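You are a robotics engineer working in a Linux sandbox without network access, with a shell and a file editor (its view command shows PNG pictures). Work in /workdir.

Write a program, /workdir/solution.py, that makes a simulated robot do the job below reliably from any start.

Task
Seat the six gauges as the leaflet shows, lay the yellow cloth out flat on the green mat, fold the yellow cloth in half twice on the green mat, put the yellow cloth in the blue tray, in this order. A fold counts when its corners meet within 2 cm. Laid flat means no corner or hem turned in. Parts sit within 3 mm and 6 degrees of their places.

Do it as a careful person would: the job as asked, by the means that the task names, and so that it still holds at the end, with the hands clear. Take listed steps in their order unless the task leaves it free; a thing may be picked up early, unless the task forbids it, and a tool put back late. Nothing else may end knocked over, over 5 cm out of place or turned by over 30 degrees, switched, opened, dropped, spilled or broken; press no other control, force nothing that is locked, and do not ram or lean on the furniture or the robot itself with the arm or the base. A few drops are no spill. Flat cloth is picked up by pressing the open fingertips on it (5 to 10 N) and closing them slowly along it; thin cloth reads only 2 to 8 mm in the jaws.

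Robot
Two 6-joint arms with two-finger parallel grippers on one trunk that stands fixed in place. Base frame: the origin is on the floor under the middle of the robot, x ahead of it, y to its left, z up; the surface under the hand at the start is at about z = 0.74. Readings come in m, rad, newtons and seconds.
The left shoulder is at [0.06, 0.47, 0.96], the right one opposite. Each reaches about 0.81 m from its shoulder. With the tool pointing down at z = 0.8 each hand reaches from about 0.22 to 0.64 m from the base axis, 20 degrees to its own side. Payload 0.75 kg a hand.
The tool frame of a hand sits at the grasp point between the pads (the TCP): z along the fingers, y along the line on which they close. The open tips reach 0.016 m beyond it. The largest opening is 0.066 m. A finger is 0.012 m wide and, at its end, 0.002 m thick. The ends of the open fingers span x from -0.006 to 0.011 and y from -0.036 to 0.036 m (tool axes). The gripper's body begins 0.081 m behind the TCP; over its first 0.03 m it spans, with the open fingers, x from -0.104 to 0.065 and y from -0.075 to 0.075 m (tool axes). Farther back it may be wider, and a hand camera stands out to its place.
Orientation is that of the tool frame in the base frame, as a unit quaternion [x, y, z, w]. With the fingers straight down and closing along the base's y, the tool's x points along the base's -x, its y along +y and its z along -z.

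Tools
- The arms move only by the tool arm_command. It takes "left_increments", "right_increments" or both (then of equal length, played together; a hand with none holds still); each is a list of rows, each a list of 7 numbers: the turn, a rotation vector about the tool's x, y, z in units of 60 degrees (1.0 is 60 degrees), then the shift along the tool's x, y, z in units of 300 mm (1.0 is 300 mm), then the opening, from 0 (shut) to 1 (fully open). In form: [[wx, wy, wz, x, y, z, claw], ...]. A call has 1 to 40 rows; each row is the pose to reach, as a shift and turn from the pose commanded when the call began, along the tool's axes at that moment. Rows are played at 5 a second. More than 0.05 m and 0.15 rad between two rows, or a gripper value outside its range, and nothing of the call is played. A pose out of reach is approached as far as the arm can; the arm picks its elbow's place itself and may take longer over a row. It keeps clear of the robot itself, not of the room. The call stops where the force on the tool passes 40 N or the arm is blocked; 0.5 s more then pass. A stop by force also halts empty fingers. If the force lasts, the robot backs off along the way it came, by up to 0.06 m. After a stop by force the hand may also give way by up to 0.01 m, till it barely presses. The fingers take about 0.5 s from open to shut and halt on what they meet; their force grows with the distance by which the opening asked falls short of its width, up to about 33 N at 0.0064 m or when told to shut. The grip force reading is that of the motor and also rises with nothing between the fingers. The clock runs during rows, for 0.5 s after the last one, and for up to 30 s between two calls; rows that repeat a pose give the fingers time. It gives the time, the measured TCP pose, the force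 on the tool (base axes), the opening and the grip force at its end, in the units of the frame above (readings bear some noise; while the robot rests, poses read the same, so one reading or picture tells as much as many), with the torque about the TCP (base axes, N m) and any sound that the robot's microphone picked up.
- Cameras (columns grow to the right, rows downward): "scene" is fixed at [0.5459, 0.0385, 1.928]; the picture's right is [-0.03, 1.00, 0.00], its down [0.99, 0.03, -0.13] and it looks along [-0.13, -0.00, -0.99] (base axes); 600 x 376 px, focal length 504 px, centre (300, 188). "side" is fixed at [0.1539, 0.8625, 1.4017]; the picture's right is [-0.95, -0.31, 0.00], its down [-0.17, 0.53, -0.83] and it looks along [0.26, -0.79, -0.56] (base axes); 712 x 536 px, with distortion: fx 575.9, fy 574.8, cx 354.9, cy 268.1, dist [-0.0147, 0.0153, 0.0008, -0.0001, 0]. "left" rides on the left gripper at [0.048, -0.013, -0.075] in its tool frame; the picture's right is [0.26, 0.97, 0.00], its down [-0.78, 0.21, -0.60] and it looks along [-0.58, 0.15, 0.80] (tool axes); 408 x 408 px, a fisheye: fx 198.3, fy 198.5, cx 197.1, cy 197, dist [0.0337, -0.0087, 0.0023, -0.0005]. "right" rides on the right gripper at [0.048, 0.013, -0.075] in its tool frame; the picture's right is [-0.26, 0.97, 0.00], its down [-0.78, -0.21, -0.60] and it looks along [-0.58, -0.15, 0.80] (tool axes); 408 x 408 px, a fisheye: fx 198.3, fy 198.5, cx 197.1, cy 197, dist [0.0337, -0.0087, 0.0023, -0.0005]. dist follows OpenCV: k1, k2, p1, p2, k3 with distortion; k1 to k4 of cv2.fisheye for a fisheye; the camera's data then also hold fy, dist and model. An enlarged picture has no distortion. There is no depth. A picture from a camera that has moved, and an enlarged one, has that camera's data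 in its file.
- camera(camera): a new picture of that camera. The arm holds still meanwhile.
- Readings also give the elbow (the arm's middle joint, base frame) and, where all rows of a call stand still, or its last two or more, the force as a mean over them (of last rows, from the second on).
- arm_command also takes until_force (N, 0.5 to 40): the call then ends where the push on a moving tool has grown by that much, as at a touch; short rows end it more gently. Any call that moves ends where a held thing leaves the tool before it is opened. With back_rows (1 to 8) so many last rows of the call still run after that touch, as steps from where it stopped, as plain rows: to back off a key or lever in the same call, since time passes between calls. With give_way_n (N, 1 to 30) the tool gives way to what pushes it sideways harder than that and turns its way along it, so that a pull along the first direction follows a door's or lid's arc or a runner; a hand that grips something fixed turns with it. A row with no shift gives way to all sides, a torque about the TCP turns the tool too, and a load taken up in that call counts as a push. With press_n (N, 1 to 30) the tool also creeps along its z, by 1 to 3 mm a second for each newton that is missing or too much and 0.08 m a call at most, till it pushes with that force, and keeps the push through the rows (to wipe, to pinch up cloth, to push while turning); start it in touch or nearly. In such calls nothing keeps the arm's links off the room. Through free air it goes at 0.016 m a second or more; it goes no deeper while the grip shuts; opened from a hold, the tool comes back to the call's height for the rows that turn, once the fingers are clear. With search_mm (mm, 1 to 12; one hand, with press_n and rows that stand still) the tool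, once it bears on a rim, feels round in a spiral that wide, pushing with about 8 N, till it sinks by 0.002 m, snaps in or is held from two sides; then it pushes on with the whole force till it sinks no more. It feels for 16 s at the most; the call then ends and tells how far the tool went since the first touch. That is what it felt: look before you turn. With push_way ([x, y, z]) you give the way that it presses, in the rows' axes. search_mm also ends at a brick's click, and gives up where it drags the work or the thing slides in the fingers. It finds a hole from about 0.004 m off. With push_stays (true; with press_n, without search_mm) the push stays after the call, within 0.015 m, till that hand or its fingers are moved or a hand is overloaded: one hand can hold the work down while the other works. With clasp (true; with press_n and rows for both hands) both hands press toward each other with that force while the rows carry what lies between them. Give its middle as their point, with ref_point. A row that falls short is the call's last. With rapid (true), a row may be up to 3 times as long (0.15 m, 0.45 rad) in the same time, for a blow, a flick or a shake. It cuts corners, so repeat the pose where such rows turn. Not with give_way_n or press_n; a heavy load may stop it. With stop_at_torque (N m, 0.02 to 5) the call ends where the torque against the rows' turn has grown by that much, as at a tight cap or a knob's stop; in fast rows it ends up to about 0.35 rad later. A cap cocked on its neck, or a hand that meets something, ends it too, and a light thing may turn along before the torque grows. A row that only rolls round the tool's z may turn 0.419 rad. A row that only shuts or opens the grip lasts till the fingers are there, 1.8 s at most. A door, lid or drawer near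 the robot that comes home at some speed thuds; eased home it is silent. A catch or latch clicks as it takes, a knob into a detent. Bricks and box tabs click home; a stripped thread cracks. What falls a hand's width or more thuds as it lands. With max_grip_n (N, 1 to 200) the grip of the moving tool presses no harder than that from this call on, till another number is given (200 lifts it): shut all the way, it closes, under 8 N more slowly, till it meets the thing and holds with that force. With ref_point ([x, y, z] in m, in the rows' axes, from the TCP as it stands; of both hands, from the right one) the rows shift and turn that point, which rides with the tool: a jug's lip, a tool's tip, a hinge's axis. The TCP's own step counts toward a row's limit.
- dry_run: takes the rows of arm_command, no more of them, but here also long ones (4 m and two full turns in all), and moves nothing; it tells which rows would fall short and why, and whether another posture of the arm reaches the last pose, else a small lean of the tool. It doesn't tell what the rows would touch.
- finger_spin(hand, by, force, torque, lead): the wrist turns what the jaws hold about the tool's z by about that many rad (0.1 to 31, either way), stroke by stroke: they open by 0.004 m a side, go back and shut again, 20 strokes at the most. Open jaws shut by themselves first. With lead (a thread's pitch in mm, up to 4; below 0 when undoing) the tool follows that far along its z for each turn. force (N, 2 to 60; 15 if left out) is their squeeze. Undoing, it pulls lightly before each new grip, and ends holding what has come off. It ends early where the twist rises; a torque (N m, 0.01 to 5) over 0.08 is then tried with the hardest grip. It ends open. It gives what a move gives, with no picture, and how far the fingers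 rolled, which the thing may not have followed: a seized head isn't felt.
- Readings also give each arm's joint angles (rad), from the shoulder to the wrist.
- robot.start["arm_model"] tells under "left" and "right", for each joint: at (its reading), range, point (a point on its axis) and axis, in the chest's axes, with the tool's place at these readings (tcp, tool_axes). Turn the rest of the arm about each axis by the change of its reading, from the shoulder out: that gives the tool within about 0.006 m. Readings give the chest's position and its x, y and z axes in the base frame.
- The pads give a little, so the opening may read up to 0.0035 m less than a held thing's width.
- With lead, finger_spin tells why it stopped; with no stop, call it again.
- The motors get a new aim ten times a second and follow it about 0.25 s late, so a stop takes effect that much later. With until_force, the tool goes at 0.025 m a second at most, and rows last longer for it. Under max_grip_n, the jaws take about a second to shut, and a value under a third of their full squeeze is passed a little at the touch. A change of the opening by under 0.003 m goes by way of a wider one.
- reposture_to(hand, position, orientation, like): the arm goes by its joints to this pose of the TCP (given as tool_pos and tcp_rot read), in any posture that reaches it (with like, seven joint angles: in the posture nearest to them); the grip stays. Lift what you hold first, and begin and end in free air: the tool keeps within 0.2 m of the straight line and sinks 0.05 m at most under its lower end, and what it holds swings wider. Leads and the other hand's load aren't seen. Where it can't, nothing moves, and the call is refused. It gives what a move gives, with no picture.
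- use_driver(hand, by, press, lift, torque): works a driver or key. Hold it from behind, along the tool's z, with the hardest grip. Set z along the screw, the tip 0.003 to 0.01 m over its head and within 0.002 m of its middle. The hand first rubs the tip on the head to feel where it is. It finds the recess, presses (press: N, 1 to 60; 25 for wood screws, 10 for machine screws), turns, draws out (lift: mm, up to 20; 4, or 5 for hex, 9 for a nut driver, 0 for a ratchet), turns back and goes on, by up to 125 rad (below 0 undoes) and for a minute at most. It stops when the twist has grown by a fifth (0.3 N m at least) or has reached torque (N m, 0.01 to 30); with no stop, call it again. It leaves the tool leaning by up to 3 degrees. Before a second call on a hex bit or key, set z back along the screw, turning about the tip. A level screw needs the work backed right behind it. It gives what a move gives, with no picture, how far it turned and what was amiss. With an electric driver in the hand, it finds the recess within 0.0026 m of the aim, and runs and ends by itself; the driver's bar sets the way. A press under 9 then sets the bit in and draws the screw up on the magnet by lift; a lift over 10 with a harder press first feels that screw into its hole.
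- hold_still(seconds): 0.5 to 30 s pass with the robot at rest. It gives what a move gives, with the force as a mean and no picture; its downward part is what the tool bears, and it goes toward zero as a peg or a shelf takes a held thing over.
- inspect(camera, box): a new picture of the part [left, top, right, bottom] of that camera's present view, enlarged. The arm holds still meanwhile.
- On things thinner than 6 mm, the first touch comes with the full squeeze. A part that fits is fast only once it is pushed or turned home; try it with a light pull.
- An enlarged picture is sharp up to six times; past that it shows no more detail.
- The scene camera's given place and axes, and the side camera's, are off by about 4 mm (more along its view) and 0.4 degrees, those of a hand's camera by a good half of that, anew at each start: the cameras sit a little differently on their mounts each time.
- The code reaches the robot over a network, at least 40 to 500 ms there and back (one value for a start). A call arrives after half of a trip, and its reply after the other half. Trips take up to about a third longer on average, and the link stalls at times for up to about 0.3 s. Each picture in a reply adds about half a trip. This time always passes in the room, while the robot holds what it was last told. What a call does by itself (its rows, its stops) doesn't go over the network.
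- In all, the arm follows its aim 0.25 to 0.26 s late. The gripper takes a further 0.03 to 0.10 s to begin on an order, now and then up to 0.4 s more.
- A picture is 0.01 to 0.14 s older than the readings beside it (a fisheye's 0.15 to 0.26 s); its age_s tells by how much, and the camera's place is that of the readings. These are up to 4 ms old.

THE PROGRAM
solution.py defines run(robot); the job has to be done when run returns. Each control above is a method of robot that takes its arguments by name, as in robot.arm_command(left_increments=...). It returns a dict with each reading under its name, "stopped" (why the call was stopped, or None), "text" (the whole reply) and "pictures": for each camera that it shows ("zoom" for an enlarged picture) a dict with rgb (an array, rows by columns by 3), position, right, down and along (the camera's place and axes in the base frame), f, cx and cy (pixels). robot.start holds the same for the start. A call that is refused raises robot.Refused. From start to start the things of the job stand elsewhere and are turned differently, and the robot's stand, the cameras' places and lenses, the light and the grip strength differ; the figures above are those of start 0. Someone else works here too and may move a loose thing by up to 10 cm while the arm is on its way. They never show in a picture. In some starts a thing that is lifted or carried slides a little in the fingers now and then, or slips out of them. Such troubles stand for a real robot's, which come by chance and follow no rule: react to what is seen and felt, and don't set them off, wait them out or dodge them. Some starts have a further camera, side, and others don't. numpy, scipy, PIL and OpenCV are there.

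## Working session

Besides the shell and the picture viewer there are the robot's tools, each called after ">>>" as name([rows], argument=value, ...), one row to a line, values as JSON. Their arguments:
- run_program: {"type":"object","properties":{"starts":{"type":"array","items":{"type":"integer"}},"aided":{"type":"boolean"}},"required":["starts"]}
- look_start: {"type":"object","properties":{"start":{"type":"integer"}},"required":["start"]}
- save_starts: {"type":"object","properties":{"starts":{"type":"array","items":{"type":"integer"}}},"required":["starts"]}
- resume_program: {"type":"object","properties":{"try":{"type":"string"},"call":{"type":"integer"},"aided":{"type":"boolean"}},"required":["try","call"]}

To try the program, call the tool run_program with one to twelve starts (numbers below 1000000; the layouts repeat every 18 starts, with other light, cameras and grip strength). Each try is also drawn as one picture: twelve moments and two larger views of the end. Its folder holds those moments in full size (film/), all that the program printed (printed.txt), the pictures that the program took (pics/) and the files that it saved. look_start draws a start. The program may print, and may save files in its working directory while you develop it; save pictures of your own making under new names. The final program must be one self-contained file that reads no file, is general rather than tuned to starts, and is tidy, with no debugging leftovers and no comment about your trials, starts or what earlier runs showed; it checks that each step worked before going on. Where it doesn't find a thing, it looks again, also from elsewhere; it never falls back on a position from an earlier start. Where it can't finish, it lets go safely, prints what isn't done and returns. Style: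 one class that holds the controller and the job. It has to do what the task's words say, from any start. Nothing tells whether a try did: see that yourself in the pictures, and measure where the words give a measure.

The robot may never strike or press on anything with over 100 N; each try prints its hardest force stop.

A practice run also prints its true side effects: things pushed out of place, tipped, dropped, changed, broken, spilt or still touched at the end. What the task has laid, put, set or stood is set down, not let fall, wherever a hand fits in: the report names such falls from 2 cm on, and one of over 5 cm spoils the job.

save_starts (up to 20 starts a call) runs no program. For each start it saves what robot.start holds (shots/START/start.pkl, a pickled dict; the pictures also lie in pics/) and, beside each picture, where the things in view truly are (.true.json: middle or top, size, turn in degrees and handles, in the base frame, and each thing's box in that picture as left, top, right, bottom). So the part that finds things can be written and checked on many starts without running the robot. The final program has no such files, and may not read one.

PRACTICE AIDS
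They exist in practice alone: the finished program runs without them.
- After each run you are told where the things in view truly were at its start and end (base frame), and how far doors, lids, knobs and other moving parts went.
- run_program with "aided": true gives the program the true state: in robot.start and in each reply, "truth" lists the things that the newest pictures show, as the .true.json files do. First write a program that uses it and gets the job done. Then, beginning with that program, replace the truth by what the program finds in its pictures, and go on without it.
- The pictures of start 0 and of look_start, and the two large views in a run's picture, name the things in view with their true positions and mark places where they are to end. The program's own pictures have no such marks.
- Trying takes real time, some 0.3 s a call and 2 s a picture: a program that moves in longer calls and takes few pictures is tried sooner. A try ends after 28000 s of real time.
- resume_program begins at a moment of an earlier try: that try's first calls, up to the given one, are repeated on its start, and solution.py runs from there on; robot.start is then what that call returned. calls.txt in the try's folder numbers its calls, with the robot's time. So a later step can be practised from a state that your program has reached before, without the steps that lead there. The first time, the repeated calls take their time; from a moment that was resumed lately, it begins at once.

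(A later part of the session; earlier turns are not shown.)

```bash
cd /workdir; cat src/p6_fold.py; cat src/p7_job.py; cat src/init.txt
```

```text
#BEGIN CONSTANTS
HEM_STEP = 0.012
HEM_DEPTH = 0.005
CREASE_DEPTH = 0.016
CREASING_GRIP = 20
SPAN_SLACK = 0.0
FAR_PITCH = 8
SPRING_BACK = 0.004
STRIPE_STEP = 0.0745
STRIPE_BIAS = 0.0025
QUARTER_PLACES = {"left": (0.014, -0.005, -12), "right": (0.041, -0.11, 35)}
STRADDLE_WIDTH = 0.046
LONG_REACH = 0.576
FIRST_DRAPE = ((0.17, 0.15, 10), (0.15, 0.118, 15), (0.08, 0.088, 20), (0.035, 0.045, 25), (0, 0.013, 30))
SECOND_DRAPE = ((0.185, 0.15, 20), (0.163, 0.118, 20), (0.09, 0.088, 15), (0.04, 0.045, 15), (0, 0.015, 15))
TRAY_CURVE = ((-0.2, 0.018), (-0.165, 0.043), (0.05, 0.042), (0.09, 0.008))
#END CONSTANTS
    # ---------------------------------------------------------------- folding the cloth and putting it away

    def stripe_near(self, view, point, across, reach=0.018, span=0.025):
        """How far from a point, in the direction across, one of the cloth's red stripes runs, or None."""
        slides, runs = np.arange(-0.04, 0.0401, MAP_STEP), np.arange(-span, span, MAP_STEP)
        points = point[:2] + slides[:, None, None] * across + runs[:, None] * [-across[1], across[0]]
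        cells = np.moveaxis((points - view["origin"]) / MAP_STEP, -1, 0)
        inside = ndimage.map_coordinates(cv2.erode(view["mask"].astype(np.uint8), disc(3)), cells, order=0) > 0
        red = ndimage.map_coordinates(self.tints(view["image"])[0], cells, order=1)
        sums, counts = (red * inside).sum(1), inside.sum(1) + 1e-6
        fine, coarse = (ndimage.gaussian_filter1d(sums, sigma) / ndimage.gaussian_filter1d(counts, sigma) for sigma in (1.5, 7))
        peaks = (fine - coarse) * (np.abs(slides) < reach) * (counts > 8)
        self.log("stripe", slides[peaks.argmax()], peaks.max())  #dbg
        return slides[peaks.argmax()] if peaks.max() > 0.012 else None

    @staticmethod
    def edge_near(view, point, outward):
        """Where the cloth's outline truly runs at about this point of one of its sides."""
        outs, runs = np.arange(-0.03, 0.0301, MAP_STEP), np.arange(-0.022, 0.0221, MAP_STEP)
        points = point[:2] + outs[:, None, None] * outward + runs[:, None] * [-outward[1], outward[0]]
        inside = ndimage.map_coordinates(view["mask"].astype(np.uint8), np.moveaxis((points - view["origin"]) / MAP_STEP, -1, 0), order=0) > 0
        ends = [outs[column].max() for column in inside.T if column.any()]
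        return point[:2] + outward * (np.median(ends) if ends else 0)

    def find_stripe_bias(self, cloth):
        """Notes how far ahead and to the left of the flat cloth's middle its stripes cross."""
        corners = self.corners_of(cloth, 0)
        middle, ahead = corners.mean(0), unit(corners[2:].sum(0) - corners[:2].sum(0))
        axes = np.array([ahead, [-ahead[1], ahead[0]]])
        slides = [[self.stripe_near(cloth, middle + part * STRIPE_STEP * across, across, 0.015, 0.12) or 0 for part in (-1, 1)] for across in axes]
        self.stripe_bias = np.clip(1.5 * np.mean(slides, 1), -STRIPE_BIAS, STRIPE_BIAS)
        self.log("BIAS", np.array(slides) * 1e3, self.stripe_bias * 1e3)  #dbg

    def middle_of_side(self, cloth, first, last):
        """Where the middle stripe meets the side between two corners in anticlockwise order, and the side's outward direction."""
        along = unit(last - first)
        outward = np.array([along[1], -along[0]])
        point = self.edge_near(cloth, (first + last) / 2, outward)
        return point + along * (self.stripe_near(cloth, point - 0.025 * outward, along) or 0), outward

    def hover_on_stripe(self, poses, bias):
        """Brings both hands over the cloth's half line, each set on it by the stripe that its own camera shows, less a bias."""
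        for hand, picture in self.hover_over(poses).items():
            place, axes = poses[hand]["to"], poses[hand]["axes"]
            point, across = at(place + axes @ [TIP_CORNER, 0, TIP_LENGTH], MAT_Z + 0.003), unit(axes[:2, 1])
            view = self.glance(hand, picture, point)
            shift = across * (self.stripe_near(view, point, across, 0.012) or 0) - bias
            self.log("recentre", hand, shift * 1e3)  #dbg
            poses[hand]["to"] = place + at(shift, 0)

    def plan_drape(self, poses, crease, curve, facing=0, righting=0, slack=0.0):
        """Routes that lift the cloth by two pinches, so that it hangs double, turn it to a facing, and draw it in until
        its crease is at a place. Hands that lean to one side are righted by so many degrees on the way."""
        hold = self.hold_of(poses)

        def step(middle, height, turned, most_tilt):
            def plan(choice):
                gap, tilt, splay = choice
                axes = {hand: turn([0, -np.radians(tilt), 0]) @ turn([-np.radians(splay * SIDE[hand] + righting * turned), 0, 0])
                        @ turn(-UP * np.radians(hold.yaw)) @ poses[hand]["axes"] for hand in HANDS}
                path = [(middle, MAT_Z + height, hold.yaw + turned * (facing - hold.yaw))]
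                return self.abreast(hold._replace(span=0.99 * hold.span - slack, axes=axes), path, gap)

            return self.first_feasible(plan, itertools.product((0.044, 0.036, 0.028), np.arange(most_tilt, -1, -5), range(0, 19, 2)))

        start = crease + curve[0][0] * way(facing)
        steps = [step(hold.middle + part * (start - hold.middle), 0.155, turned, curve[0][2] * turned)
                 for part, turned in ((0.1, 0.08), (0.4, 0.35), (0.75, 0.7))]
        steps += [step(crease + back * way(facing), height, 1, tilt) for back, height, tilt in curve]
        return {hand: [step[hand][0] for step in steps] for hand in HANDS}

    def far_hand(self):
        """The hand on whose side the strip is laid, so that it can reach across it."""
        return HANDS[int(self.mat[1] < 0)]

    def crease_place(self, y, play):
        """Where a crease is laid: near the mat's near edge, and as near to y as this much play on the mat allows."""
        return np.array([max(self.mat[0] - 0.172, 0.33), np.clip(y, self.mat[1] - play, self.mat[1] + play)])

    def drape(self, routes):
        self.check_hold(*HANDS)
        self.trace_corners("pinched")  #dbg
        self.move(pace=0.02, rest=4, **{hand: route[:4] for hand, route in routes.items()})
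        self.check_hold(*HANDS)
        self.trace_corners("hanging")  #dbg
        self.move(pace=0.02, **{hand: route[4:] for hand, route in routes.items()})
        self.let_go(*HANDS)

    def fold_once(self, cloth):
        """Folds the flat cloth along its half line, into a strip whose crease faces the robot."""
        corners, poses = self.corners_of(cloth, 0), {}
        across = unit(corners[0] + corners[3] - corners[1] - corners[2])
        for hand, side in zip(HANDS, ([3, 0], [1, 2])):
            point, outward = self.middle_of_side(cloth, *corners[side])
            poses[hand] = self.plan_pinch(hand, point - 0.014 * outward, heading(across) - 90, heading(-outward))[1]
        if not all(poses.values()):
            raise Trouble("the cloth's half line is out of reach")
        routes = self.plan_drape(poses, self.crease_place(0.08 * SIDE[self.far_hand()], 0.038), FIRST_DRAPE)
        self.find_stripe_bias(cloth)
        self.hover_on_stripe(poses, self.stripe_bias[0] * way(heading(across) - 90))
        self.touch_down(poses)
        self.gather(HANDS, CREASING_GRIP)
        self.drape(routes)

    def layer_offsets(self, cloth):
        """How far the strip's upper layer falls short of the lower one at its left and right end, and how far
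        to the left it lies. The stripes on the upper layer tell."""
        corners = self.corners_of(cloth, 0)
        along = unit(corners[0] - corners[1])
        outward, parts, shorts = np.array([along[1], -along[0]]), np.array([0.125, 0.375, 0.625, 0.875]), []
        for part in parts:
            crease, hem = (self.edge_near(cloth, left + part * (right - left), sign * outward)
                           for left, right, sign in ((*corners[:2], -1), (*corners[:1:-1], 1)))
            slide = self.stripe_near(cloth, hem - (STRIPE_STEP - self.stripe_bias[0] + 0.015) * outward, -outward, 0.025)
            if slide is None:
                raise Trouble("the folded cloth does not show its stripes")
            overhang = max(0, 2 * (hem - crease) @ outward - CLOTH_SIDE - 0.002) if slide < -0.011 else 0
            shorts.append(slide + 0.015 - overhang)
        middle = corners[2:].mean(0) + 0.04 * unit(corners[:2].sum(0) - corners[2:].sum(0)) + self.stripe_bias[1] * along
        aside = self.stripe_near(cloth, middle, along, 0.025, 0.02) or 0
        self.log("OFFSETS", np.array(shorts) * 1e3, np.polyval(np.polyfit(parts, shorts, 1), [0, 1]) * 1e3, 2.6 * aside * 1e3)  #dbg
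        return np.polyval(np.polyfit(parts, shorts, 1), [0, 1]), 2.6 * aside

    def slide_layer(self, cloth, shorts, aside):
        """Drags the strip's upper layer with pressing fingertips until it covers the lower one."""
        corners, poses, shifts = self.corners_of(cloth, 0), {}, {}
        yaw = heading(corners[0] - corners[1]) - 90
        for hand, part in zip(HANDS, (0.2, 0.8)):
            excess = np.interp(part, [0, 1], shorts) - 0.002
            excess += SPRING_BACK * np.sign(excess)
            point = corners[0] + part * (corners[1] - corners[0]) + (0.1 if excess > 0 else 0.06) * way(yaw)
            poses[hand] = self.plan_pinch(hand, point, yaw + 90, yaw)[1]
            shifts[hand] = excess * way(yaw) - aside * way(yaw + 90)
        if not all(poses.values()):
            raise Trouble("the folded cloth is out of reach")
        self.hover_over(poses)
        self.touch_down(poses, 4)
        self.press(4, **{hand: [{"by": at(shift, 0)}, {"rows": 2}] for hand, shift in shifts.items()})
        self.lift_off(*HANDS)

    def plan_edge_pinch(self, hand, point, yaw, least_pitch):
        """A pinch that closes square to a heading and leans along it, with the fingertips' lower corners at a point."""
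        for pitch, aside in itertools.product(range(least_pitch, 48, 2), (0, 3)):
            axes = tool_axes(yaw - aside * SIDE[hand], pitch)
            place = at(point, MAT_Z) - axes @ [TIP_CORNER, 0, TIP_LENGTH]
            if self.stretch(hand, place, axes)[0] < LONG_REACH:
                return {"to": place, "axes": axes, "claw": PINCH_OPENING / MAX_OPENING}
        raise Trouble("the middle of the folded cloth is out of reach")

    def plan_second_fold(self, cloth, short):
        """Pinches at the middles of the strip's long sides, and routes to fold it by them. The far fingertips stand on the
        lower hem, the near ones on the upper layer, which falls short of that hem by so much."""
        corners, far = self.corners_of(cloth, 0), self.far_hand()
        (crease, inward), (hem, outward) = self.middle_of_side(cloth, *corners[:2]), self.middle_of_side(cloth, *corners[2:])
        yaw = heading(outward - inward)
        poses = {hand: self.plan_edge_pinch(hand, hem - (HEM_DEPTH + max(0, -short)) * outward, yaw, FAR_PITCH) if hand == far else
                 self.plan_edge_pinch(hand, crease - CREASE_DEPTH * inward, yaw, 44) for hand in HANDS}
        self.log("GAP", self.hand_gap([(pose["to"], pose["axes"]) for pose in poses.values()]), *[round(np.degrees(np.arccos(-pose["axes"][2, 2]))) for pose in poses.values()])  #dbg
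        ahead, y, facing = QUARTER_PLACES[far]
        return poses, self.plan_drape(poses, self.crease_place(y, 0.1) + [ahead, 0], SECOND_DRAPE, facing, 10 * SIDE[far], short + SPAN_SLACK), yaw

    def fold_again(self, cloth, short):
        """Folds the strip across its middle. The near hand draws the upper layer back until the far one has the lower hem."""
        poses, routes, yaw = self.plan_second_fold(cloth, short)
        far, near = sorted(HANDS, key=lambda hand: hand != self.far_hand())
        self.hover_on_stripe(poses, self.stripe_bias[1] * way(yaw + 90))
        self.touch_down({near: poses[near]}, 5)
        self.press(5, **{near: [{"by": at(min(0, short - HEM_STEP) * way(yaw), 0)}, {"rows": 2}]})
        self.trace_corners("drawn"); self.trace_tips("drw", [far])  #dbg
        self.touch_down({far: poses[far]})
        self.gather([far], 10)
        self.press(6.5, **{near: [{"by": at(max(0, HEM_STEP - short) * way(yaw), 0)}, {"rows": 2}]})
        self.gather([near], 10)
        self.drape(routes)

    def quarter_corners(self, cloth):
        """The twice folded cloth's tip, where its four own corners meet, and the corner after it clockwise, nearer the tray;
        each with its outward direction."""
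        far = self.far_hand()
        corners = self.corners_of(cloth, QUARTER_PLACES[far][2])
        return [(corners[index], unit(corners[index] - corners[index - 2])) for index in ((3, 2) if far == "left" else (2, 1))]

    def pat(self, hand, corner, outward):
        """Presses a corner that stands up flat with the shut fingertips."""
        point = at(corner - 0.016 * outward, MAT_Z + 0.004)
        pose = dict(self.within_reach(hand, point, tool_axes(self.bearing(hand, point)), LONG_REACH), claw=0.0)
        self.hover_over({hand: pose})
        self.touch_down({hand: pose}, 8)
        self.lift_off(hand, by=0.06)

    def plan_straddle(self, cloth, tip, outward):
        """A pinch by the right hand that takes all layers at a corner: a finger stands on the mat at each side of it."""
        for aside, pitch in itertools.product(sorted(range(-24, 25, 4), key=abs), sorted(range(-36, 37, 3), key=abs)):
            frame = np.array([-way(heading(outward) + aside), way(heading(outward) + aside + 90)])
            depths, sides = frame @ (cloth["outline"] - tip).T
            depth = next(depth for depth in depths.min() + np.arange(0.04, 0, -0.001) if np.ptp(sides[depths < depth]) < STRADDLE_WIDTH)
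            point = tip + [depth - 0.002, (sides[depths < depth].min() + sides[depths < depth].max()) / 2] @ frame
            pose = self.tips_to(at(point, MAT_Z), tool_axes(heading(outward) + aside, pitch), claw=1.0)
            if self.stretch("right", pose["to"], pose["axes"])[0] < LONG_REACH:
                self.log("STRADDLE", aside, pitch, round((depth - depths.min()) * 1e3))  #dbg
                return pose
        raise Trouble("the folded cloth's corners are out of reach")

    def put_away(self, cloth):
        """Takes all layers at a closed corner, and slides the folded cloth over the rim into the tray.
        It is kept low and flat, for if it hung, its creases would roll."""
        (corner, outward), (middle, yaw) = self.quarter_corners(cloth)[1], self.tray
        pose = self.plan_straddle(cloth, corner, outward)
        start, entry = corner - 0.02 * outward, middle + TRAY_CURVE[0][0] * way(yaw - 45)
        path = [(start + part * (entry - start), TRAY_CURVE[0][1], part) for part in (0.35, 0.7)]
        path += [(middle + far * way(yaw - 45), height, 1) for far, height in TRAY_CURVE]
        swing = UP * np.radians(wrap(yaw - 45 - heading(outward)))
        route = [self.first_feasible(lambda give: self.within_reach("right", at(point + give * way(yaw + 135), MAT_Z + height + give / 3),
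                                                                    turn(swing * turned) @ pose["axes"], LONG_REACH), np.arange(0, 0.031, 0.003))
                 for point, height, turned in path]
        self.log("LEANS", np.degrees(swing[2]), heading(pose["axes"][:, 1]) - 90, [round(np.degrees(np.arccos(-p["axes"][2, 2]))) for p in route])  #dbg
        self.hover_over({"right": pose})
        self.touch_down({"right": pose})
        self.gather(["right"], FIRM_GRIP)
        self.trace_corners("clamped")  #dbg
        self.move(pace=0.012, right=route[:3])
        self.check_hold("right")
        self.trace_corners("dragged")  #dbg
        self.move(pace=0.012, right=route[3:])
        self.let_go("right")
#BEGIN CONSTANTS
MOST_CLOTH_MOVES = 60
#END CONSTANTS
    # ---------------------------------------------------------------- the job

    def is_strip(self, cloth):
        """Whether the cloth lies on the mat as a strip of half its size, with its long sides across the robot's view."""
        corners, sides, short = self.measure(cloth, 0)
        self.log("STRIP?", cloth["area"] / 0.09, sides * 1e3, short * 1e3)  #dbg
        return (0.45 < cloth["area"] / CLOTH_SIDE ** 2 < 0.58 and np.abs(sides[::2] - CLOTH_SIDE).max() < 0.025
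                and np.abs(sides[1::2] - 0.155).max() < 0.025 and short.max() < 0.025
                and abs(wrap(heading(corners[0] - corners[1]) - 90)) < 20)

    def is_quarter(self, cloth):
        """Whether the cloth lies folded to a square of a quarter of its size."""
        corners, sides, short = self.measure(cloth, QUARTER_PLACES[self.far_hand()][2])
        self.log("QUARTER?", cloth["area"] / 0.09, sides * 1e3, short * 1e3)  #dbg
        return 0.22 < cloth["area"] / CLOTH_SIDE ** 2 < 0.29 and np.abs(sides - 0.15).max() < 0.025 and short.max() < 0.025

    def in_tray(self, cloth):
        middle, yaw = self.tray
        return np.abs((cloth["outline"] - middle) @ np.array([way(yaw), way(yaw + 90)]).T).max() < TRAY_SIDE / 2 - 0.003

    def work_on_strip(self, cloth):
        """Evens the strip's layers, or folds it again once they are even."""
        self.touch_ups += 1
        shorts, aside = self.layer_offsets(cloth)
        misfit = max(np.abs(shorts - 0.002).max() / 0.006, abs(aside) / 0.007)
        if misfit < 0.8 + 0.2 * self.touch_ups:
            self.fold_again(cloth, shorts.mean())
            self.folds, self.touch_ups = 2, 0
        else:
            self.slide_layer(cloth, shorts, aside)

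    def work_on_cloth(self, cloth):
        """Makes the next move with the cloth as it lies now; a fold that has come out badly is undone.
        Returns whether the cloth is done."""
        if self.folds == 2 and self.is_quarter(cloth):
            if self.in_tray(cloth):
                return True
            self.touch_ups += 1
            if self.touch_ups == 1:
                self.pat(self.far_hand(), *self.quarter_corners(cloth)[0])
                return False
            if self.touch_ups < 5:
                self.put_away(cloth)
                return False
        if self.folds == 1 and self.touch_ups < 6 and self.is_strip(cloth):
            self.work_on_strip(cloth)
            return False
        self.folds = self.touch_ups = 0
        if self.lies_flat(cloth):
            self.fold_once(cloth)
            self.folds, self.shares = 1, []
        else:
            self.open_further(cloth)
        return False

    def do_cloth(self):
        """Lays the cloth flat, folds it twice and puts it into the tray, with a look before each move."""
        for _ in range(MOST_CLOTH_MOVES):
            try:
                cloth = self.look_at_cloth()
                self.trace_cloth(f"n{self.robot._n}f{self.folds}", cloth)  #dbg
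                if self.work_on_cloth(cloth):
                    return
            except Trouble as trouble:
                print("Trying again:", trouble)
                self.log("TROUBLE", trouble)  #dbg
                with contextlib.suppress(Trouble):
                    self.recover_cloth()
        raise Trouble("the yellow cloth is not folded and in the tray")
        self.scene_pose = self.mat = self.mat_yaw = self.mat_mask = self.map = self.tiles = None
        self.stand = self.overhead = self.outlines = self.held = None
        self.places, self.seated = {}, []
        self.tray = self.around = None
        self.tried, self.shares = [], []
        self.drawn_in = self.slipped = False
        self.folds = self.touch_ups = 0
        self.stripe_bias = np.zeros(2)
```

```bash
cd /workdir; cat src/p0_head.py src/p1_arm.py src/p3_room.py
```

```text
"""Seats six gauges in their stand, then spreads, folds and stows the yellow cloth.

The overhead camera makes a map of the bench. Each hand finds its true pose by matching its own
camera against that map, which also calibrates the arm. All places below are in the map's frame.
"""
import contextlib
import itertools
from collections import namedtuple

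import cv2
import numpy as np
from scipy import ndimage, optimize
from scipy.spatial.transform import Rotation

HANDS = ("left", "right")
SIDE = {"left": 1.0, "right": -1.0}
UP = np.array([0.0, 0.0, 1.0])

TABLE_Z = 0.74
MAT_Z = 0.743
MAT_SIZE = np.array([0.38, 0.40])
MAT_COLOUR = np.array([85.0, 130.0, 104.0])
MAP_ORIGIN = np.array([0.15, -0.80])
MAP_SHAPE = (750, 1650)
MAP_STEP = 0.001

MAX_OPENING = 0.066
TIP_LENGTH = 0.016
TIP_CORNER = 0.008
TIPS = np.array([0.002, 0.0, TIP_LENGTH])
WRIST_LENGTH = 0.2
FULL_REACH = 0.582
#CONSTANTS


class Trouble(Exception):
    """A step did not work out."""


def turn(vector):
    """Rotation matrix of a rotation vector."""
    return cv2.Rodrigues(np.asarray(vector, float))[0]


def turn_of(matrix):
    """Rotation vector of a rotation matrix."""
    return Rotation.from_matrix(matrix).as_rotvec()


def tool_axes(yaw, pitch=0.0):
    """Tool pointing down, its fingers leaning by pitch toward the heading yaw (degrees)."""
    return turn(UP * np.radians(yaw)) @ turn([0, -np.radians(pitch), 0]) @ np.diag([-1.0, 1.0, -1.0])


def unit(vector):
    vector = np.asarray(vector, float)
    return vector / (np.linalg.norm(vector, axis=-1, keepdims=True) + 1e-12)


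def length(vector):
    return np.linalg.norm(vector, axis=-1)


def heading(vector):
    return float(np.degrees(np.arctan2(vector[1], vector[0])))


def way(degrees):
    return np.array([np.cos(np.radians(degrees)), np.sin(np.radians(degrees))])


def wrap(degrees, period=360.0):
    return (degrees + period / 2) % period - period / 2


def at(xy, z):
    """Points in the plane, raised to the height z."""
    xy = np.asarray(xy, float)[..., :2]
    return np.concatenate([xy, np.broadcast_to(z, xy.shape[:-1])[..., None]], -1)


def disc(radius):
    return cv2.getStructuringElement(cv2.MORPH_ELLIPSE, (2 * radius + 1, 2 * radius + 1))


def blur(image, sigma):
    return cv2.GaussianBlur(image, (0, 0), sigma)


def largest_blob(mask):
    count, labels, stats, _ = cv2.connectedComponentsWithStats(mask.astype(np.uint8))
    return labels == 1 + stats[1:, 4].argmax() if count > 1 else np.zeros(mask.shape, bool)


def outline_of(mask):
    """The longest outer contour of a mask, as (row, column) points."""
    contours = cv2.findContours(mask.astype(np.uint8), cv2.RETR_EXTERNAL, cv2.CHAIN_APPROX_NONE)[0]
    return max(contours, key=len)[:, 0, ::-1].astype(float)


class Job:
    """The controller of the two arms and the job that they do."""

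    # ---------------------------------------------------------------- arms

    def __init__(self, robot):
        self.robot = robot
        self.reading = robot.start
        self.chain, self.aim, self.goal, self.claw = {}, {}, {}, {}
        self.joints, self.slide, self.offset = {}, {}, {}
        self.error, self.doubt, self.mount = {}, {}, {}
        self.gain, self.frames = {}, {}
        chest = np.array(robot.start["chest position"])
        used = [0, 1, 3, 4, 5, 6]
        for hand in HANDS:
            model = robot.start["arm_model"][hand]
            chain = self.chain[hand] = {
                "at": np.array(model["at"])[used], "range": np.array(model["range"])[used],
                "point": np.array(model["point"])[used] + chest, "axis": unit(np.array(model["axis"])[used]),
                "tcp": np.array(model["tcp"]) + chest,
                "axes": turn(turn_of(np.array(model["tool_axes"]).T))}
            self.aim[hand] = self.goal[hand] = chain["tcp"], chain["axes"]
            self.claw[hand] = min(1.0, self.opening(hand) / MAX_OPENING)
            self.joints[hand] = chain["at"].copy()
            self.slide[hand], self.offset[hand] = np.zeros(6), np.zeros(3)
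            self.error[hand] = np.zeros(18)
            self.doubt[hand] = np.diag(np.r_[0.02, 0.01, 0.015, 0.06, 0.025, 0.05, 0.012, 0.02, 0.02,
                                             [0.002] * 3, [0.006, 0.006, 0.03], [0.008, 0.008, 0.003]] ** 2)
            picture = self.wrap_picture(robot.start["pictures"][hand], hand)
            self.mount[hand] = {"shift": np.zeros(3), "turn": picture["axes"] @ chain["axes"],
                                "place": (picture["place"] - chain["tcp"]) @ chain["axes"]}
        #INIT

    def opening(self, hand):
        return self.reading[hand + "_gripper_width"]

    def forward(self, hand, joints):
        """Tool pose and Jacobian of the arm as its motors know it."""
        chain = self.chain[hand]
        rotation, shift, axes, points = np.eye(3), np.zeros(3), [], []
        for axis, point, angle in zip(chain["axis"], chain["point"], joints - chain["at"]):
            axes.append(rotation @ axis)
            points.append(rotation @ point + shift)
            step = turn(axis * angle)
            shift = shift + rotation @ (point - step @ point)
            rotation = rotation @ step
        place, axes = rotation @ chain["tcp"] + shift, np.array(axes)
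        return place, rotation @ chain["axes"], np.vstack([np.cross(axes, place - np.array(points)).T, axes.T])

    def true_forward(self, hand, joints):
        """The same, corrected by the calibration: joint offsets, sag, tool offset and base offset."""
        error = self.error[hand]
        bent = joints + error[:6]
        bent[[1, 2, 4]] -= error[6:9] * self.forward(hand, joints)[2][2, [1, 2, 4]]
        place, axes, jacobian = self.forward(hand, bent)
        return place + axes @ error[9:12] + error[15:], axes @ turn(error[12:15]), jacobian

    def inverse(self, hand, place, axes, joints, true=True):
        joints = joints.copy()
        for _ in range(40):
            now, now_axes, jacobian = (self.true_forward if true else self.forward)(hand, joints)
            miss = np.r_[place - now, turn_of(axes @ now_axes.T)]
            if np.abs(miss).max() < 3e-5:
                return joints
            step = np.linalg.solve(jacobian.T @ jacobian + 1e-6 * np.eye(6), jacobian.T @ miss)
            joints += step / max(1.0, np.abs(step).max() / 0.3)
        raise Trouble(f"the {hand} hand cannot reach {np.round(place, 2)}")

    def read_joints(self, hand):
        """Joint angles, refined by the finer reading of the tool's pose."""
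        rough = np.array(self.reading[hand + "_joint angles"])[[0, 1, 3, 4, 5, 6]]
        place, axes, jacobian = self.forward(hand, rough)
        miss = np.array(self.reading[hand + "_tool_pos"]) - place
        return rough + jacobian[:3].T @ np.linalg.solve(jacobian[:3] @ jacobian[:3].T + 1e-3 * np.eye(3), miss)

    def pose(self, hand):
        """Where the tool truly is."""
        return self.true_forward(hand, self.read_joints(hand))[:2]

    def learn_pose(self, hand, joints, place, axes, noise):
        """Kalman update of the calibration from one measured tool pose."""
        now, now_axes, jacobian = self.true_forward(hand, joints)
        effect = np.zeros((6, 18))
        effect[:, :6] = jacobian
        effect[:, 6:9] = -jacobian[:, [1, 2, 4]] * jacobian[2, [1, 2, 4]]
        effect[:3, 9:12] = effect[3:, 12:15] = now_axes
        effect[:3, 15:] = np.eye(3)
        doubt = self.doubt[hand] + effect.T @ effect * 1e-7
        gain = doubt @ effect.T @ np.linalg.inv(effect @ doubt @ effect.T + noise)
        self.error[hand] = self.error[hand] + gain @ np.r_[place - now, turn_of(axes @ now_axes.T)]
        self.doubt[hand] = (np.eye(18) - gain @ effect) @ doubt

    def lag(self, hand, joints, slide):
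        """How far each motor's aim must lead its joint to overcome weight and friction."""
        lever = -self.forward(hand, joints)[2][2]
        middle = np.array([2, 12 - 42 * lever[1], -9 + 20 * lever[2], -11, 1 - 45 * lever[4], 5])
        width = np.array([2.5, 4 + 27 * lever[1], 7.5, 0, 3.5, 2.5])
        return (middle + width * slide) * 1e-3

    def stretch(self, hand, place, axes):
        """Distance from shoulder to wrist, and the wrist's bend (below 0 if upward), at a tool pose."""
        wrist = place - WRIST_LENGTH * axes[:, 2] - self.chain[hand]["point"][1]
        distance = length(wrist)
        slope = np.arcsin(wrist[2] / distance) - np.arccos(min(1.0, distance / 0.606))
        forearm = np.r_[np.cos(slope) * unit(wrist[:2]), np.sin(slope)]
        under = np.r_[np.sin(slope) * unit(wrist[:2]), -np.cos(slope)]
        return distance, np.copysign(np.arccos(np.clip(forearm @ axes[:, 2], -1, 1)), under @ axes[:, 2])

    def bearing(self, hand, place):
        return heading(np.asarray(place)[:2] - self.chain[hand]["point"][1][:2])

    def least_pitch(self, hand, place, yaw, limit=0.555, most=80):
        """The smallest lean with which a place is in easy reach, or None."""
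        for pitch in range(most + 1):
            distance, bend = self.stretch(hand, place, tool_axes(yaw, pitch))
            if distance < limit and 0.4 < bend < 2.0:
                return pitch
        return None

    def easy_axes(self, hand, place, yaw=None, pitch=0):
        """A comfortable tool orientation for a place."""
        yaw = self.bearing(hand, place) if yaw is None else yaw
        least = self.least_pitch(hand, place, yaw)
        least = 45 if least is None else least
        while pitch > least and self.stretch(hand, place, tool_axes(yaw, pitch))[1] < 0.4:
            pitch -= 2
        return tool_axes(yaw, max(pitch, least))

    def plan(self, routes, pace):
        """Cuts the hands' waypoints into equally many true poses, all within reach, with their openings."""
        paths = {hand: [] for hand in routes}
        now = {hand: (*self.goal[hand], self.claw[hand]) for hand in routes}
        for points in zip(*routes.values()):
            ends, rows = {}, 1
            for hand, point in zip(routes, points):
                place, axes, claw = now[hand]
                ends[hand] = (np.asarray(point.get("to", place), float) + point.get("by", 0.0),
                              point.get("axes", axes), point.get("claw", claw))
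                rows = max(rows, point.get("rows", 1), length(ends[hand][0] - place) / pace,
                           length(turn_of(axes.T @ ends[hand][1])) / min(0.13, 8 * pace))
            for hand in routes:
                (place, axes, claw), end = now[hand], ends[hand]
                spin = turn_of(axes.T @ end[1])
                for part in np.linspace(0, 1, int(np.ceil(rows - 1e-6)) + 1)[1:]:
                    between, turned = place + part * (end[0] - place), axes @ turn(part * spin)
                    wrist = between - WRIST_LENGTH * turned[:, 2] - self.chain[hand]["point"][1]
                    excess = length(wrist[:2]) - np.sqrt(max(0.0, FULL_REACH ** 2 - wrist[2] ** 2))
                    between[:2] -= max(0.0, excess) * unit(wrist[:2])
                    paths[hand].append((between, turned, claw + part * (end[2] - claw)))
            now = ends
        return paths

    def move(self, pace=0.035, rest=1, options=None, **routes):
        """Moves one or both hands through waypoints. A waypoint may give a place (to), a shift (by),
        an orientation (axes), an opening (claw) and a least number of rows."""
        routes = {hand: route if isinstance(route, list) else [route] for hand, route in routes.items()}
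        paths, aims, ends = self.plan(routes, pace), {}, {}
        for hand, path in paths.items():
            joints, slide = self.joints[hand], self.slide[hand]
            aims[hand] = [(*self.aim[hand], self.claw[hand])]
            for place, axes, claw in path:
                before, joints = joints, self.inverse(hand, place - self.offset[hand], axes, joints)
                if abs(joints[3]) > max(2.3, abs(before[3])):
                    raise Trouble(f"the {hand} wrist would have to flip")
                slide = np.clip(slide + (joints - before) / 0.002, -1, 1)
                aims[hand].append((*self.forward(hand, joints + self.lag(hand, joints, slide))[:2], claw))
            ends[hand] = joints, slide, path[-1][:2]
        for hand in paths:
            self.joints[hand], self.slide[hand], self.goal[hand] = ends[hand]
        self.play(aims, rest, options or {})

    def play(self, aims, rest, options):
        """Sends motor aims as rows; it is trouble if they are stopped or end far from the goal."""
        rows = {hand: [] for hand in aims}
        for pairs in zip(*(zip(aim, aim[1:]) for aim in aims.values())):
            spins = [turn_of(start[1].T @ end[1]) for start, end in pairs]
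            count = max(max(length(end[0] - start[0]) / 0.048, length(spin) / 0.145, 1.0)
                        for (start, end), spin in zip(pairs, spins))
            for hand, (start, end), spin in zip(aims, pairs, spins):
                for part in np.linspace(0, 1, int(np.ceil(count)) + 1)[1:]:
                    rows[hand].append((start[0] + part * (end[0] - start[0]), start[1] @ turn(part * spin),
                                       start[2] + part * (end[2] - start[2])))
        rows = {hand: path + path[-1:] * rest for hand, path in rows.items()}
        for first in range(0, len(next(iter(rows.values()))), 40):
            call = {}
            for hand, path in rows.items():
                place, axes = self.aim[hand]
                call[hand + "_increments"] = [
                    np.r_[turn_of(axes.T @ row[1]) / (np.pi / 3), (row[0] - place) @ axes / 0.3,
                          np.clip(row[2], 0, 1)].tolist() for row in path[first:first + 40]]
            self.reading = self.robot.arm_command(**call, **options)
            for hand, path in rows.items():
                last = path[first:first + 40][-1]
                self.aim[hand], self.claw[hand] = last[:2], last[2]
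            self.trace_call(rows, options)  #dbg
            if self.reading["stopped"] or "out of reach" in self.reading["text"]:
                short = max(length(self.pose(hand)[0] - self.goal[hand][0]) for hand in rows)
                for hand in rows:
                    self.resume(hand, exact=bool(self.reading["stopped"]))
                if self.reading["stopped"] or short > 0.025:
                    raise Trouble(self.reading["stopped"] or "a pose is out of reach")
                return

    def resume(self, hand, exact):
        """Takes up the pose at which a call has left a hand."""
        joints = self.joints[hand] = self.read_joints(hand)
        self.goal[hand], self.offset[hand] = self.pose(hand), np.zeros(3)
        self.aim[hand] = self.forward(hand, joints + (0 if exact else self.lag(hand, joints, 0)))[:2]
        if self.claw[hand] > 0:
            self.claw[hand] = min(1.0, self.opening(hand) / MAX_OPENING)

    def trim(self, hand, point=np.zeros(3), share=1.0):
        """Makes later moves allow for how far a point of the tool rests from where it was sent."""
        (place, axes), (sent, sent_axes, _) = self.pose(hand), self.true_forward(hand, self.joints[hand])
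        self.offset[hand] = self.offset[hand] + share * (place - sent + (axes - sent_axes) @ point - self.offset[hand])

    def regain_posture(self, hand, place, axes):
        """Goes by the joints to a pose in free air, in the arm's usual posture."""
        joints = self.chain[hand]["at"]
        for part in np.linspace(0, 1, 9)[1:]:
            start, start_axes = self.chain[hand]["tcp"], self.chain[hand]["axes"]
            joints = self.inverse(hand, start + part * (place - start), start_axes @ turn(part * turn_of(start_axes.T @ axes)), joints)
        aim = self.forward(hand, joints + self.lag(hand, joints, 0))[:2]
        self.reading = self.robot.reposture_to(hand=hand, position=aim[0].tolist(), like=np.insert(joints, 2, 0).tolist(),
                                               orientation=Rotation.from_matrix(aim[1]).as_quat().tolist())
        self.aim[hand], self.goal[hand], self.joints[hand], self.offset[hand] = aim, (place, axes), joints, np.zeros(3)

    def park(self, *hands):
        """Raises the hands and draws them back out of the overhead camera's view."""
        routes = {}
        for hand in hands:
            place, axes = self.goal[hand]
            raised = at(place, max(place[2], 0.92))
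            if self.stretch(hand, raised, axes)[0] > 0.575:
                raised[:2] -= 0.03 * way(self.bearing(hand, place))
            between = np.array([min(place[0], 0.3), 0.25 * SIDE[hand], 1.04])
            routes[hand] = [{"to": raised}, {"to": between, "axes": self.easy_axes(hand, between)},
                            {"to": np.array([0.15, 0.22 * SIDE[hand], 1.06]), "axes": tool_axes(-70 * SIDE[hand])}]
            if length(place - routes[hand][2]["to"]) < 0.02:
                del routes[hand]
        try:
            if routes:
                self.move(pace=0.045, rest=0, **routes)
        except Trouble:
            for hand, (_, between, parked) in routes.items():
                self.regain_posture(hand, between["to"], between["axes"])
                self.move(pace=0.045, rest=0, **{hand: parked})

    # ---------------------------------------------------------------- keeping clear

    @staticmethod
    def gripper_shape(opening):
        """Points on the gripper's outside, in tool axes."""
        def block(x, y, z, counts):
            return list(itertools.product(*(np.linspace(*span, count) for span, count in zip((x, y, z), counts))))

        points = (block((-0.035, 0.035), (-0.075, 0.075), (-0.072, -0.105), (5, 9, 2))
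                  + block((0.03, 0.062), (-0.025, 0.025), (-0.066, -0.09), (3, 4, 2))
                  + block((-0.11, -0.03), (-0.025, 0.025), (-0.095, -0.14), (5, 3, 2))
                  + block((-0.035, 0.035), (-0.035, 0.035), (-0.12, -0.22), (3, 3, 4)))
        for z in np.linspace(TIP_LENGTH, -0.065, 9):
            flare = min(1.0, (TIP_LENGTH - z) / 0.061)
            for side in (-1, 1):
                points += block((-0.005 - 0.018 * flare, 0.009 + 0.018 * flare),
                                (side * opening / 2, side * (opening / 2 + 0.003 + 0.027 * flare)), (z, z), (4, 3, 1))
        return np.array(points)

    def clearance(self, place, axes, opening, posts):
        """The least gap between the gripper and upright posts, each given as (x, y, radius, top)."""
        points, posts = place + self.gripper_shape(opening) @ axes.T, np.reshape(posts, (-1, 4))
        posts = posts[length(posts[:, :2] - place[:2]) < 0.25]
        points = points[points[:, 2] < posts[:, 3].max(initial=0) + 0.03]
        beside = length(points[:, None, :2] - posts[:, :2]) - posts[:, 2]
        above = points[:, 2:] - posts[:, 3]
        return np.where((beside > 0) & (above > 0), np.hypot(beside, above), np.maximum(beside, above)).min(initial=0.03)

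    def hand_gap(self, poses):
        """The least gap between the two grippers at these poses."""
        one, other = (place + self.gripper_shape(0.05)[::2] @ axes.T for place, axes in poses)
        return length(one[:, None] - other).min()

    @staticmethod
    def tips_to(point, axes, **more):
        """A waypoint that brings the fingertips, rather than the grasp point, to a point."""
        return {"to": np.asarray(point) - axes @ TIPS, "axes": axes, **more}

    def tips(self, hand):
        place, axes = self.goal[hand]
        return place + axes @ TIPS

    def reach_over(self, hand, place, axes, claw):
        """Brings a hand down to a pose from above."""
        now, now_axes = self.goal[hand]
        route = [{"to": at(now, max(now[2], 0.88)), "claw": claw}] if now[2] < 0.88 and length((place - now)[:2]) > 0.05 else []
        if length((place - now)[:2]) > 0.05:
            route.append({"to": at(place, max(place[2], 0.89)), "axes": axes, "claw": claw})
        self.move(**{hand: route + [{"to": place, "axes": axes, "claw": claw}]})
```

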